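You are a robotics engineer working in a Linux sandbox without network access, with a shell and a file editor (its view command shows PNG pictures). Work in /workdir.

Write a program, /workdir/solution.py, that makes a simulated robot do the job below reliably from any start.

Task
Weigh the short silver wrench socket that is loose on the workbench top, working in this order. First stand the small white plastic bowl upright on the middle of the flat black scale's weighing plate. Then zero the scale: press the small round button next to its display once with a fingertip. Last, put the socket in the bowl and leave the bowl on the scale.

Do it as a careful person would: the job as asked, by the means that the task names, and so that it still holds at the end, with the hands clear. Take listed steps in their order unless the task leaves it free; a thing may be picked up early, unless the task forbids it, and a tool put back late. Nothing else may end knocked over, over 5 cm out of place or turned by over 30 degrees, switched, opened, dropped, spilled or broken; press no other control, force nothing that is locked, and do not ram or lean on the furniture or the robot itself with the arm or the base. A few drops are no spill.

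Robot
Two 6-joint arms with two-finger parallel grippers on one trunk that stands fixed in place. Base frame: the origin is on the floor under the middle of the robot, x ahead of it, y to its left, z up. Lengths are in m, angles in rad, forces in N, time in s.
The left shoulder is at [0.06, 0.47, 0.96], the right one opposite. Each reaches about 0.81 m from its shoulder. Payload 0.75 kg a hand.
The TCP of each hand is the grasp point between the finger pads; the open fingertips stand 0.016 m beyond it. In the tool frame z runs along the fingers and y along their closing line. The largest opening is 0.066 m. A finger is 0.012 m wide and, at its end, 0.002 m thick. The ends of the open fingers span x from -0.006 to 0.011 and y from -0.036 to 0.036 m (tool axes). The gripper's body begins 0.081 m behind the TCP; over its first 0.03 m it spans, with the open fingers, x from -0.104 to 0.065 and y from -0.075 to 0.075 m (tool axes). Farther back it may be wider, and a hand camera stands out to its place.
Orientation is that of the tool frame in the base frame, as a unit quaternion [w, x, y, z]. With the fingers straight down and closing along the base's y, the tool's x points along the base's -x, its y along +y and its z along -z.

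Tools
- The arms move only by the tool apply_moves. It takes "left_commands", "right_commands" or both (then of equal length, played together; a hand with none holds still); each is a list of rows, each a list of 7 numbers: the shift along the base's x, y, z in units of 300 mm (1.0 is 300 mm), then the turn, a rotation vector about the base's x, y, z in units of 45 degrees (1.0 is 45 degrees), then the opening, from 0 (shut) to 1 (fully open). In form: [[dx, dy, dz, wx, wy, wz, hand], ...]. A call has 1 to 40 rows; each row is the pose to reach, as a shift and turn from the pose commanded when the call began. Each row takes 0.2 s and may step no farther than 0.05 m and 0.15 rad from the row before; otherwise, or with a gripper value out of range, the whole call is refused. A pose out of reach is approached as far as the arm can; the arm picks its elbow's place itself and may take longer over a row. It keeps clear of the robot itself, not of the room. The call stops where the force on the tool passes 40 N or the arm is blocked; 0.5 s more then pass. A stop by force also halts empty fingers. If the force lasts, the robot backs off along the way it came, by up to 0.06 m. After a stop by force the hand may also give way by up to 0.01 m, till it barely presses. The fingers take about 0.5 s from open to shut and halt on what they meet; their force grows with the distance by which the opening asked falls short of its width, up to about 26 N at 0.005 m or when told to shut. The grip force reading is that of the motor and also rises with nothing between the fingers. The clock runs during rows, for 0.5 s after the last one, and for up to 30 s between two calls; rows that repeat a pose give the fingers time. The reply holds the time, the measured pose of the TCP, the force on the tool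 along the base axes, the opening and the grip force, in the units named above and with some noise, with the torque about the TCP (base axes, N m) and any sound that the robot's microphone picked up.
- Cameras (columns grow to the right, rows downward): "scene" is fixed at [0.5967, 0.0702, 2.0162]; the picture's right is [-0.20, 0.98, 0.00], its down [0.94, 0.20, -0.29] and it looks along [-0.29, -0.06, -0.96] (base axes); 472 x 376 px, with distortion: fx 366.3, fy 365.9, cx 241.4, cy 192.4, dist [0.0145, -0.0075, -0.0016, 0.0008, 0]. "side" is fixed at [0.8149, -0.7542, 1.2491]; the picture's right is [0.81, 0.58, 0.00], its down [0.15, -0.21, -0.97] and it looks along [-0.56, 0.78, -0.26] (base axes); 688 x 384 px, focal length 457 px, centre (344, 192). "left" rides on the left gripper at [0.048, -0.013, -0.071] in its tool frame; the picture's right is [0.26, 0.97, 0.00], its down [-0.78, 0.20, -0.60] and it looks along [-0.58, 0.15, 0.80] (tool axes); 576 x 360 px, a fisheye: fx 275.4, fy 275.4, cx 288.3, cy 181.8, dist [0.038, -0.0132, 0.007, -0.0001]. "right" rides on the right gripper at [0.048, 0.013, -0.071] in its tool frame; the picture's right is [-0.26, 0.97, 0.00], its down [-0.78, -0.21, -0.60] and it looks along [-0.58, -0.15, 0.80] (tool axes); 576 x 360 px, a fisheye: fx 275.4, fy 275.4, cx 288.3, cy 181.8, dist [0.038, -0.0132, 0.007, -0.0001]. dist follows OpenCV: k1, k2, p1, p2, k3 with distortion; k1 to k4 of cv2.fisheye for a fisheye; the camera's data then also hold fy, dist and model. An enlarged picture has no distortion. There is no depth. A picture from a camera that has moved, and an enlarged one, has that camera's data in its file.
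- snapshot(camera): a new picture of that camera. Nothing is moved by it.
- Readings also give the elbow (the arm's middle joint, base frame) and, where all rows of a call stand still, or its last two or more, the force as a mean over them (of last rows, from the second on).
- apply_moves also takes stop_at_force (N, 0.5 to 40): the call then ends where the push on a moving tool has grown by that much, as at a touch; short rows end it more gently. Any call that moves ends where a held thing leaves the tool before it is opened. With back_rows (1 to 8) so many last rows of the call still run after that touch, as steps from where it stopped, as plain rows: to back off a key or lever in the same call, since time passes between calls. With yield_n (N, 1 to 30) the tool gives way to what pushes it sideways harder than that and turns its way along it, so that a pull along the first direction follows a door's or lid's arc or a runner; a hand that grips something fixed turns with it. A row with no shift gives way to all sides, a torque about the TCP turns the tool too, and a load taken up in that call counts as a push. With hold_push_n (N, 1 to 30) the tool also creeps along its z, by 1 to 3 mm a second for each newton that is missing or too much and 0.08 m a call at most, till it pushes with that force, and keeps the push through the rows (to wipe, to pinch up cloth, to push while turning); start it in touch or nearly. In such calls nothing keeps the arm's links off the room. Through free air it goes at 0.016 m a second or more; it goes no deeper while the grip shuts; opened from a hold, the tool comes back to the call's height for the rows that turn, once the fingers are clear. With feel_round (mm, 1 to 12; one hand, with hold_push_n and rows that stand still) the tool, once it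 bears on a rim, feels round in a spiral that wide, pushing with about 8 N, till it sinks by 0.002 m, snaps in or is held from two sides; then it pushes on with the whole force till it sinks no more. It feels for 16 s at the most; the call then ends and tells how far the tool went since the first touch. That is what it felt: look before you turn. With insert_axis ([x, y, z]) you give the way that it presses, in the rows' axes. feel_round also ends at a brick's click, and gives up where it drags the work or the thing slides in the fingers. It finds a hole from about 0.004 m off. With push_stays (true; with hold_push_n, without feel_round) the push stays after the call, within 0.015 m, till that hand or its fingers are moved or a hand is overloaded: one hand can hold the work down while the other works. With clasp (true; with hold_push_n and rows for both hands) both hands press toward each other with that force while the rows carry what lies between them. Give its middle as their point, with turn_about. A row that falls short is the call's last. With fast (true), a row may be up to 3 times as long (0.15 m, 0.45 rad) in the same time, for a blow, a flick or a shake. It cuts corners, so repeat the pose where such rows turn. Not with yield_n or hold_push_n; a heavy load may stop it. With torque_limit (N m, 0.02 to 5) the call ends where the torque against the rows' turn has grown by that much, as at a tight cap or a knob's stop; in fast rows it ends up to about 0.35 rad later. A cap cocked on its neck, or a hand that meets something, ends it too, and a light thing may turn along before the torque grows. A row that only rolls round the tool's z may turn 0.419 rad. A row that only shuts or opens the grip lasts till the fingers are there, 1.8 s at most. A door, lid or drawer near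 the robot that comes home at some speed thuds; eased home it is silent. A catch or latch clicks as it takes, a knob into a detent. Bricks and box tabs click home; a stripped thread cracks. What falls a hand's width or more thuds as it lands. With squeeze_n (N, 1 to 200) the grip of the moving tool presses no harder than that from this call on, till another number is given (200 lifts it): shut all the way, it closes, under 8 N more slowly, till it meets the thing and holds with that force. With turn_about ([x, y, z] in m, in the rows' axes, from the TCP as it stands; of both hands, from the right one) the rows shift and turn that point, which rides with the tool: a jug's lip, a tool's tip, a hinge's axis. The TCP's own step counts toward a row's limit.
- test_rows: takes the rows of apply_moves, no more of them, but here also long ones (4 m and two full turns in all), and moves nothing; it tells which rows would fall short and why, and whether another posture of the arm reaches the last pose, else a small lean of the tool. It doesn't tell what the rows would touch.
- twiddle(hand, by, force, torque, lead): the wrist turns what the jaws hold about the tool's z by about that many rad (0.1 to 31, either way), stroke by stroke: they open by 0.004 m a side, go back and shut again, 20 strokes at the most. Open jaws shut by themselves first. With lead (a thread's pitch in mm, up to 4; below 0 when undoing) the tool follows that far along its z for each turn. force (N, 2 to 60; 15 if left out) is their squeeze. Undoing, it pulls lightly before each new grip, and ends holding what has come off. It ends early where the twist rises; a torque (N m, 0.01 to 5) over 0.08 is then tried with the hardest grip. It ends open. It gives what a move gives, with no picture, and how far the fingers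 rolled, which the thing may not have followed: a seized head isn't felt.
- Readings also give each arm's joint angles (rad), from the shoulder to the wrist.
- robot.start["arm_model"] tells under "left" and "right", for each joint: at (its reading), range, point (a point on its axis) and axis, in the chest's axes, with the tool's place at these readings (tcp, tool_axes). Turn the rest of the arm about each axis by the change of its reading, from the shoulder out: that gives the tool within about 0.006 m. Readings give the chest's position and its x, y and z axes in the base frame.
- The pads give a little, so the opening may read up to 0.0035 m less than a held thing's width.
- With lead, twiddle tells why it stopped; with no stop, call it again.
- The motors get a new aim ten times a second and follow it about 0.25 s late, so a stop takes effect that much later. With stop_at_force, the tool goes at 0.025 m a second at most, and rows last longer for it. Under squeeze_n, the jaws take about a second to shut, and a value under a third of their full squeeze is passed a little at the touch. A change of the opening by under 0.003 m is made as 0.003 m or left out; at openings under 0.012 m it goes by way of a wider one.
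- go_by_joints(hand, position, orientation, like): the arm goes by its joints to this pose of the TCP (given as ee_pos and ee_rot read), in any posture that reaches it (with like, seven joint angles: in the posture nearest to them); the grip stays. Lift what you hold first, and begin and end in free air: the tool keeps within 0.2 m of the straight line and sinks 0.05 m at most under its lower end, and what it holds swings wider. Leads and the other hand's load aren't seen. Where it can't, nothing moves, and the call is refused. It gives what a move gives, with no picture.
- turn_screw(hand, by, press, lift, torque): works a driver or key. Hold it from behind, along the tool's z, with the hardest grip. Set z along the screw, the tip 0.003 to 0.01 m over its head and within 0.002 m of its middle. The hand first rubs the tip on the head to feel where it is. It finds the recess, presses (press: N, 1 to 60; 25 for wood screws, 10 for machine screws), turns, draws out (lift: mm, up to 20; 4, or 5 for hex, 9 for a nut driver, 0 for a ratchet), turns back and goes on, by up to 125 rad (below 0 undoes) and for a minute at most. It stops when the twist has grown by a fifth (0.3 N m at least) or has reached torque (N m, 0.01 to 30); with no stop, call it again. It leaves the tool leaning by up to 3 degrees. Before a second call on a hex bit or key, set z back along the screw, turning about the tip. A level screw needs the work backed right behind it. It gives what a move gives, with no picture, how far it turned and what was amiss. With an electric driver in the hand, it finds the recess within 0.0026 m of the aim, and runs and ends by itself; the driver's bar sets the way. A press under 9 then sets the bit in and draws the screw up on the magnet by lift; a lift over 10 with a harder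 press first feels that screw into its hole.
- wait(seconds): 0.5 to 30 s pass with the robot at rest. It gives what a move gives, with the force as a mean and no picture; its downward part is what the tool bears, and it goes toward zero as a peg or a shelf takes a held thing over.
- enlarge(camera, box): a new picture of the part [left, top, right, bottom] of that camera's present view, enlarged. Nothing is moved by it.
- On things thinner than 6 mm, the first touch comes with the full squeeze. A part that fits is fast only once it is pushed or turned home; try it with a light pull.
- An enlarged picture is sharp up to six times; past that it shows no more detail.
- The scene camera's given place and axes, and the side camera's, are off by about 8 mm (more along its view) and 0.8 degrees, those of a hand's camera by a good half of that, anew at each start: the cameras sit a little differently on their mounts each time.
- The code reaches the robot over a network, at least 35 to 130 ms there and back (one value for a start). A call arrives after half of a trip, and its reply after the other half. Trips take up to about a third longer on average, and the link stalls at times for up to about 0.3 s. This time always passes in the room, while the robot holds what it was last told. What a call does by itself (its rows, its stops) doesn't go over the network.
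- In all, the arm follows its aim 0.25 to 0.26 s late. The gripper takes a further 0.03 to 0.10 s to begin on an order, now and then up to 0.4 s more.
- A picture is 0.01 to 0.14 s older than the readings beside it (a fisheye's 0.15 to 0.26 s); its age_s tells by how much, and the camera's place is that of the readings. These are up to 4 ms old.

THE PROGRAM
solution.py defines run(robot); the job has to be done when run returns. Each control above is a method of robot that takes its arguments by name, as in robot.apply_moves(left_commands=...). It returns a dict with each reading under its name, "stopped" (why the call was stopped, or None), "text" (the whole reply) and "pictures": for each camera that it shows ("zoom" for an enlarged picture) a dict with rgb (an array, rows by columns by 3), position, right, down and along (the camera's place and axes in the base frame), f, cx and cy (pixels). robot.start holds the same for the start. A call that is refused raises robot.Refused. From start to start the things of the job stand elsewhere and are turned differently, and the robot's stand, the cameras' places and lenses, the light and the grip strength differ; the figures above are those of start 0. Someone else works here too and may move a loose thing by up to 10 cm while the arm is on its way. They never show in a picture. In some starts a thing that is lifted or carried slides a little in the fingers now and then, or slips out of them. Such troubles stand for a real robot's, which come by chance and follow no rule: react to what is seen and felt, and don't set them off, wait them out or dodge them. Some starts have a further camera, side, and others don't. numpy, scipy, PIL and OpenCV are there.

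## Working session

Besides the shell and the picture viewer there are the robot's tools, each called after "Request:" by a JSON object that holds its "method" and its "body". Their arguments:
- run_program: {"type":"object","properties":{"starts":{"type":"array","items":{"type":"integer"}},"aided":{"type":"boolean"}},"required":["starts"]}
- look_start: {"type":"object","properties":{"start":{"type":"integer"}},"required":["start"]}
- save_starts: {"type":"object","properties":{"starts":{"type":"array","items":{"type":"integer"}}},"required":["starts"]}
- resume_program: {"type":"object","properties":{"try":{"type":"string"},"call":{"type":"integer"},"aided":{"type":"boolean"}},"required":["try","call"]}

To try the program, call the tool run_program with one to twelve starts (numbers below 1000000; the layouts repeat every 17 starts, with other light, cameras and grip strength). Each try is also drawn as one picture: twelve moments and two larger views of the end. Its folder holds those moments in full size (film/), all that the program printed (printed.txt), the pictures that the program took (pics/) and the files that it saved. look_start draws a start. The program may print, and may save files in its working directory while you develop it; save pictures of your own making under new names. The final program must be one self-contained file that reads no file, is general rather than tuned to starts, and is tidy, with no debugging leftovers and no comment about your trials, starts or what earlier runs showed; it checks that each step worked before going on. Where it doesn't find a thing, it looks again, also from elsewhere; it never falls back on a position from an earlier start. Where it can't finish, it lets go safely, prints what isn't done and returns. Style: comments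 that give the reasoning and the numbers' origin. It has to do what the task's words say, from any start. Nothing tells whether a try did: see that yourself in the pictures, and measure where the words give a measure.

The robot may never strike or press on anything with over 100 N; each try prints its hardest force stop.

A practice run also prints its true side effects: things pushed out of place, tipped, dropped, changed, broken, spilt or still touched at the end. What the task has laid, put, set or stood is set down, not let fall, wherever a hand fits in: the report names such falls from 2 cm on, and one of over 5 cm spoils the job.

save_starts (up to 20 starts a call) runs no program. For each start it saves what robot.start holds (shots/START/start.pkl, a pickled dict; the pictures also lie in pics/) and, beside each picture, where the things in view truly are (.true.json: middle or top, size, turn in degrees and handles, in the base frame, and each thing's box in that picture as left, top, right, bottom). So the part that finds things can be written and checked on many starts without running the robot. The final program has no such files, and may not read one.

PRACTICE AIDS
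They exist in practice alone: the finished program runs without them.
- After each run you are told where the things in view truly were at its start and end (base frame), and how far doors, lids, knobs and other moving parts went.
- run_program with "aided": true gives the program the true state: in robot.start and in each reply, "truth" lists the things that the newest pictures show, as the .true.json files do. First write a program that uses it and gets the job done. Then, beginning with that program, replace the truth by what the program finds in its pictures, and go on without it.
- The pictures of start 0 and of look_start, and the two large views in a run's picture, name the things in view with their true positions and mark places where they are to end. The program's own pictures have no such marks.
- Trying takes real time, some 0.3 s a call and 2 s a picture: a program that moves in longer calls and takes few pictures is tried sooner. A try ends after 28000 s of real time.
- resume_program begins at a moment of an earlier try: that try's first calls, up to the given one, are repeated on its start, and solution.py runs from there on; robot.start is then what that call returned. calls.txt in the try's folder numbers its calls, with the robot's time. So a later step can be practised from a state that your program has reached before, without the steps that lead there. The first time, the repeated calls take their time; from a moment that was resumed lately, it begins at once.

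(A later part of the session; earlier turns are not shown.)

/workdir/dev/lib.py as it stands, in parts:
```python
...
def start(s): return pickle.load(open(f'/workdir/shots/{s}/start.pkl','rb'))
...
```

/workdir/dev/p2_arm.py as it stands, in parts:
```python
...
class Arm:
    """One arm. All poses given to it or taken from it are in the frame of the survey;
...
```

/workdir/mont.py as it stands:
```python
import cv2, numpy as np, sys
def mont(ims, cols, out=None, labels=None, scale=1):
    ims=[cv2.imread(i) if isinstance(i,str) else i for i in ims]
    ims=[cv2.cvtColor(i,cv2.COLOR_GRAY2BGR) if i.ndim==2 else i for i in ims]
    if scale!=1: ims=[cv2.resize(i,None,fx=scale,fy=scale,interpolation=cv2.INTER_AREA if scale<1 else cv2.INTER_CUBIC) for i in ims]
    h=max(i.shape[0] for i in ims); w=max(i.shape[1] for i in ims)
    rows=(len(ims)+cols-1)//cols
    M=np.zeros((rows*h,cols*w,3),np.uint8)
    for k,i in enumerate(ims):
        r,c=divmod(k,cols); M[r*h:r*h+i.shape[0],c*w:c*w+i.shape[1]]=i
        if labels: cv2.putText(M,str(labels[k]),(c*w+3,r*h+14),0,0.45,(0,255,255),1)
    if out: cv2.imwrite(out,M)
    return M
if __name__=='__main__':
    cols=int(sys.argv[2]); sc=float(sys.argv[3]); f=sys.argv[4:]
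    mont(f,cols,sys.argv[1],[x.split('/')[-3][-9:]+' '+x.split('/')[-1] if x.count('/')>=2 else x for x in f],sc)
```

View /workdir/m.png

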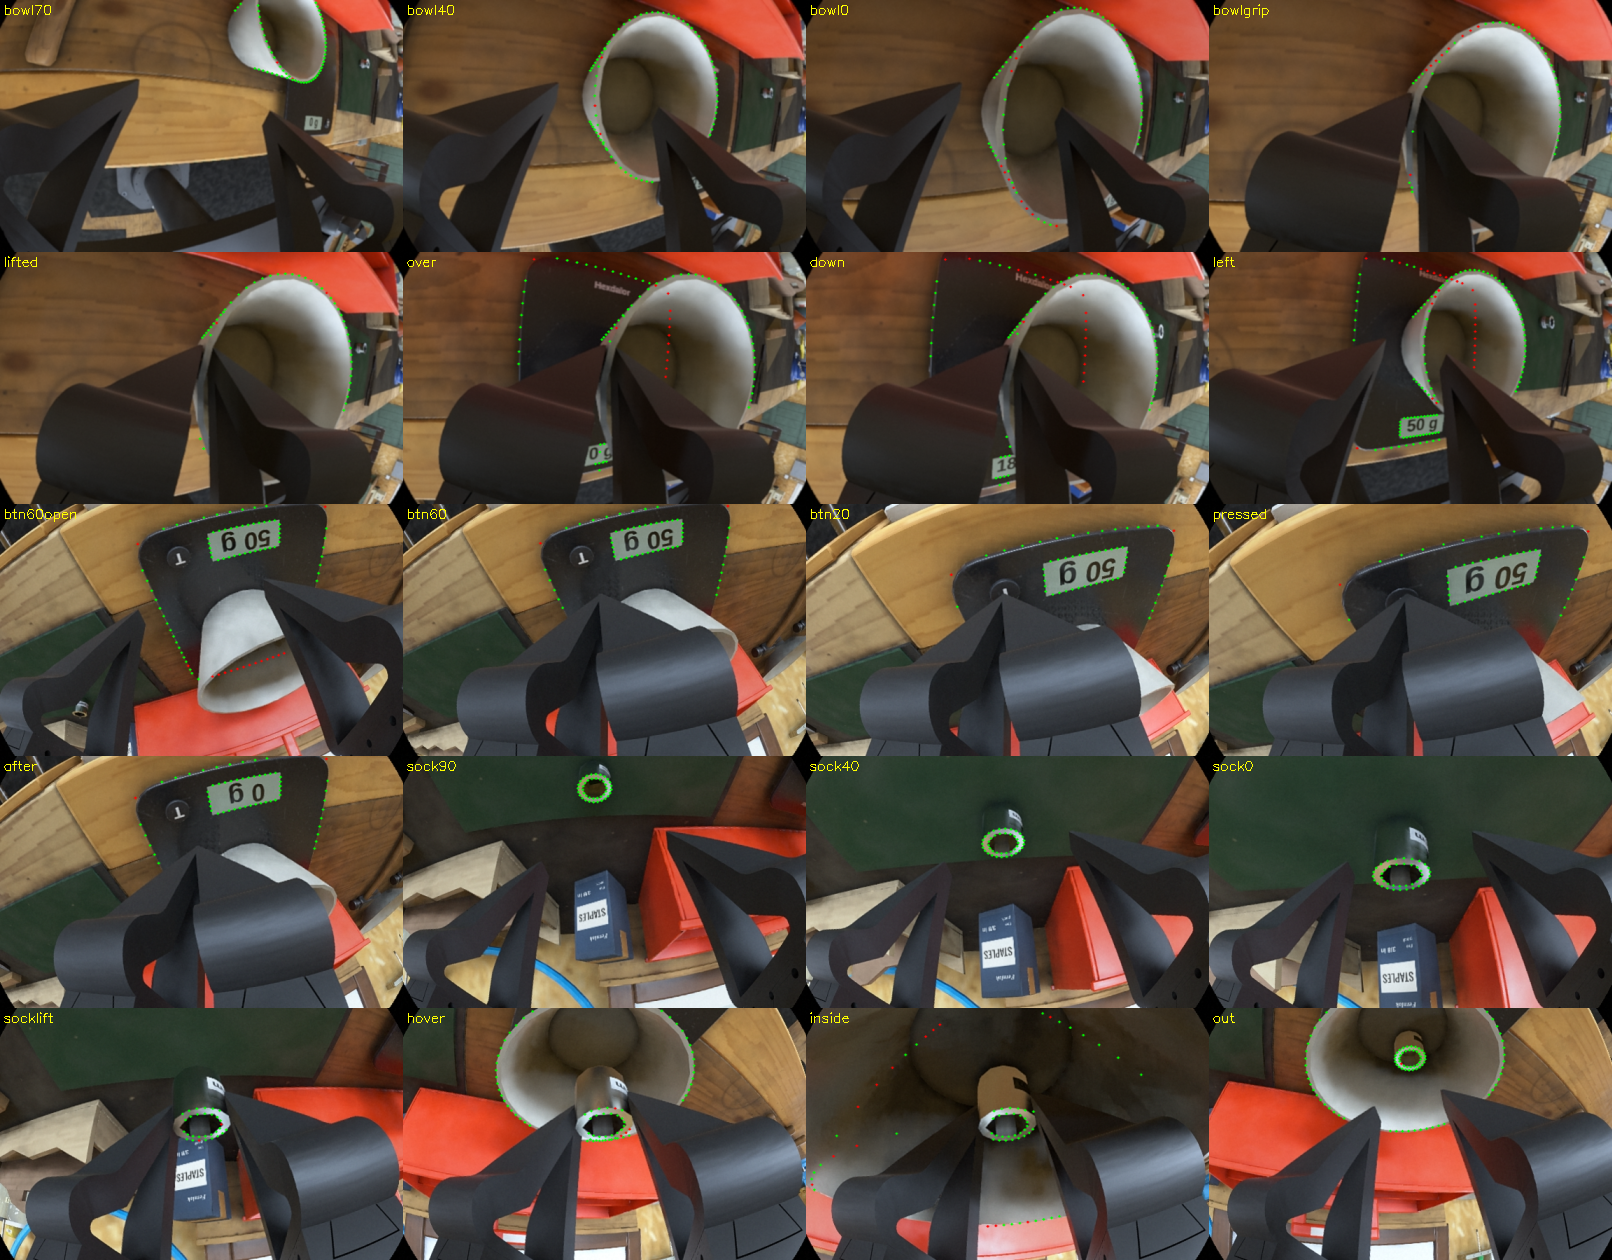

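```bash
cd /workdir/dev; python -c "
from lib import *
np.set_printoptions(precision=2)
for s in range(20):
    d=start(s); print(s,d['pictures']['scene']['position'],round(d['pictures']['scene']['f']),d['pictures']['scene']['rgb'].shape,d['left_ee_pos'],d['right_ee_pos'],'side' in d['pictures'],d['chest position'])
print([k for k in d])
class Rb: start=d
a=Arm(Rb,'left'); print(a.upper,a.fore,a.reach,a.shoulder); print(d['arm_model']['left']['range'])
"; grep -rhi "short\|stopp" ../runs/*/printed.txt ../runs/*/calls.txt | cut -c1-300 | sort | uniq | head; cat ../runs/007_start0/calls.txt | head -8 | cut -c1-250
```

```text
0 [0.6  0.07 2.02] 366 (376, 472, 3) [0.3004, 0.47, 1.1586] [0.2824, -0.2142, 1.1634] True [-0.0001, 0.0, 0.9601]
1 [ 0.31 -0.27  1.9 ] 460 (376, 472, 3) [0.2744, 0.096, 1.162] [0.2629, -0.1225, 1.1623] True [-0.0001, -0.0001, 0.9599]
2 [0.59 0.17 1.99] 390 (376, 472, 3) [0.3006, 0.4705, 1.1603] [0.2565, -0.1362, 1.1623] True [-0.0001, 0.0, 0.9601]
3 [ 0.52 -0.26  2.  ] 371 (376, 472, 3) [0.3005, 0.4698, 1.1604] [0.3041, -0.1825, 1.1626] True [-0.0002, 0.0001, 0.9599]
4 [ 0.59 -0.07  1.95] 374 (376, 472, 3) [0.3049, 0.1814, 1.1628] [0.3005, -0.4706, 1.1582] True [0.0, 0.0001, 0.9598]
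5 [ 0.24 -0.22  1.93] 448 (376, 472, 3) [0.2716, 0.1028, 1.1619] [0.2637, -0.1213, 1.1621] True [0.0001, -0.0002, 0.9598]
6 [ 0.34 -0.28  1.95] 508 (376, 472, 3) [0.2804, 0.2164, 1.1634] [0.3007, -0.4703, 1.1582] True [-0.0002, -0.0002, 0.96]
7 [0.72 0.11 2.03] 352 (376, 472, 3) [0.3008, 0.4703, 1.1591] [0.2928, -0.1997, 1.163] True [0.0001, -0.0, 0.9601]
8 [0.56 0.11 1.9 ] 476 (376, 472, 3) [0.278, 0.0855, 1.1611] [0.3056, -0.1796, 1.163] True [0.0001, 0.0002, 0.9601]
9 [ 0.39 -0.14  1.98] 382 (376, 472, 3) [0.3057, 0.1795, 1.1624] [0.3007, -0.4698, 1.1582] True [0.0001, -0.0002, 0.9603]
10 [ 0.64 -0.17  1.92] 382 (376, 472, 3) [0.2998, 0.1902, 1.1637] [0.3004, -0.4704, 1.158] True [0.0002, 0.0002, 0.9598]
11 [0.49 0.44 2.02] 508 (376, 472, 3) [0.2691, 0.6402, 1.1542] [0.2568, -0.1345, 1.162] True [0.0, -0.0, 0.96]
12 [ 0.38 -0.05  2.09] 447 (376, 472, 3) [0.3004, 0.4697, 1.1594] [0.2997, -0.1893, 1.1629] True [0.0001, -0.0001, 0.96]
13 [0.6  0.33 2.02] 362 (376, 472, 3) [0.2528, 0.6576, 1.1539] [0.2613, -0.1261, 1.1624] True [0.0, 0.0001, 0.96]
14 [ 0.34 -0.29  1.95] 485 (376, 472, 3) [0.2848, 0.2108, 1.1628] [0.3006, -0.4697, 1.1586] True [0.0, -0.0001, 0.9601]
15 [ 0.51 -0.31  1.94] 415 (376, 472, 3) [0.2772, 0.221, 1.1638] [0.3003, -0.4698, 1.1584] True [0.0001, 0.0001, 0.9599]
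16 [0.75 0.32 2.04] 341 (376, 472, 3) [0.2619, 0.6486, 1.1546] [0.3068, -0.1776, 1.1629] True [0.0, -0.0, 0.96]
17 [0.42 0.   2.05] 508 (376, 472, 3) [0.3005, 0.4701, 1.1588] [0.2706, -0.229, 1.1637] True [-0.0, -0.0, 0.9601]
18 [0.66 0.2  1.97] 383 (376, 472, 3) [0.3001, 0.4695, 1.1603] [0.2992, -0.1899, 1.1631] True [-0.0, -0.0, 0.96]
19 [0.54 0.18 1.87] 496 (376, 472, 3) [0.2744, 0.0952, 1.1621] [0.2562, -0.1358, 1.1623] True [-0.0001, -0.0, 0.9601]
['stopped', 'text', 'clock', 'left_ee_pos', 'left_ee_rot', 'left_contact_force', 'left_moment', 'left_width', 'left_grasp_force', 'left_joint angles', 'left_elbow', 'right_ee_pos', 'right_ee_rot', 'right_contact_force', 'right_moment', 'right_width', 'right_grasp_force', 'right_joint angles', 'right_elbow', 'chest position', 'chest axes', 'pictures', 'arm_model']
0.30585234999914584 0.30000751657250185 0.19971572296642043 [0.06 0.47 0.96]
[[-3.05433, 3.05433], [-1.81514, 1.22173], [0.0, 0.0], [0.03491, 3.10669], [-3.05433, 3.05433], [-1.8326, 2.19911], [-3.05433, 3.05433]]
0 0.9198369420718001 right hand would fall short: row 1 (row 1: the arm is stretched; short by 0.427 m and 0.367 rad; no clear posture reaches the last pose from here)
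20 0.8504198833044863 right hand would fall short: row 1 (row 1: the arm is stretched; short by 0.392 m and 0.401 rad; no clear posture reaches the last pose from here)
35 0.8002098941755642 right hand would fall short: row 1 (row 1: the arm is stretched; short by 0.351 m and 0.471 rad; no clear posture reaches the last pose from here)
50 0.7561434057362543 right hand would fall short: row 1 (row 1: the arm is stretched; short by 0.291 m and 0.489 rad; no clear posture reaches the last pose from here)
dict_keys(['stopped', 'text', 'clock', 'left_ee_pos', 'left_ee_rot', 'left_contact_force', 'left_moment', 'left_width', 'left_grasp_force', 'left_joint angles', 'left_elbow', 'right_ee_pos', 'right_ee_rot', 'right_contact_force', 'right_moment', 'right_width', 'right_grasp_force', 'right_joint angle
{'stopped': None, 'text': 'right hand would fall short: row 1 (row 1: the arm is stretched; short by 0.168 m and 0.0 rad; no clear posture reaches the last pose from here)', 'right hand would fall short': 'row 1 (row 1: the arm is stretched; short by 0.168 m and 0.0 rad; no clear posture reaches the
1 1.3 s apply_moves
2 4.1 s apply_moves
3 8.6 s apply_moves
4 9.9 s apply_moves
5 11.0 s wait
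6 11.0 s snapshot
7 11.1 s enlarge
8 11.1 s enlarge
```

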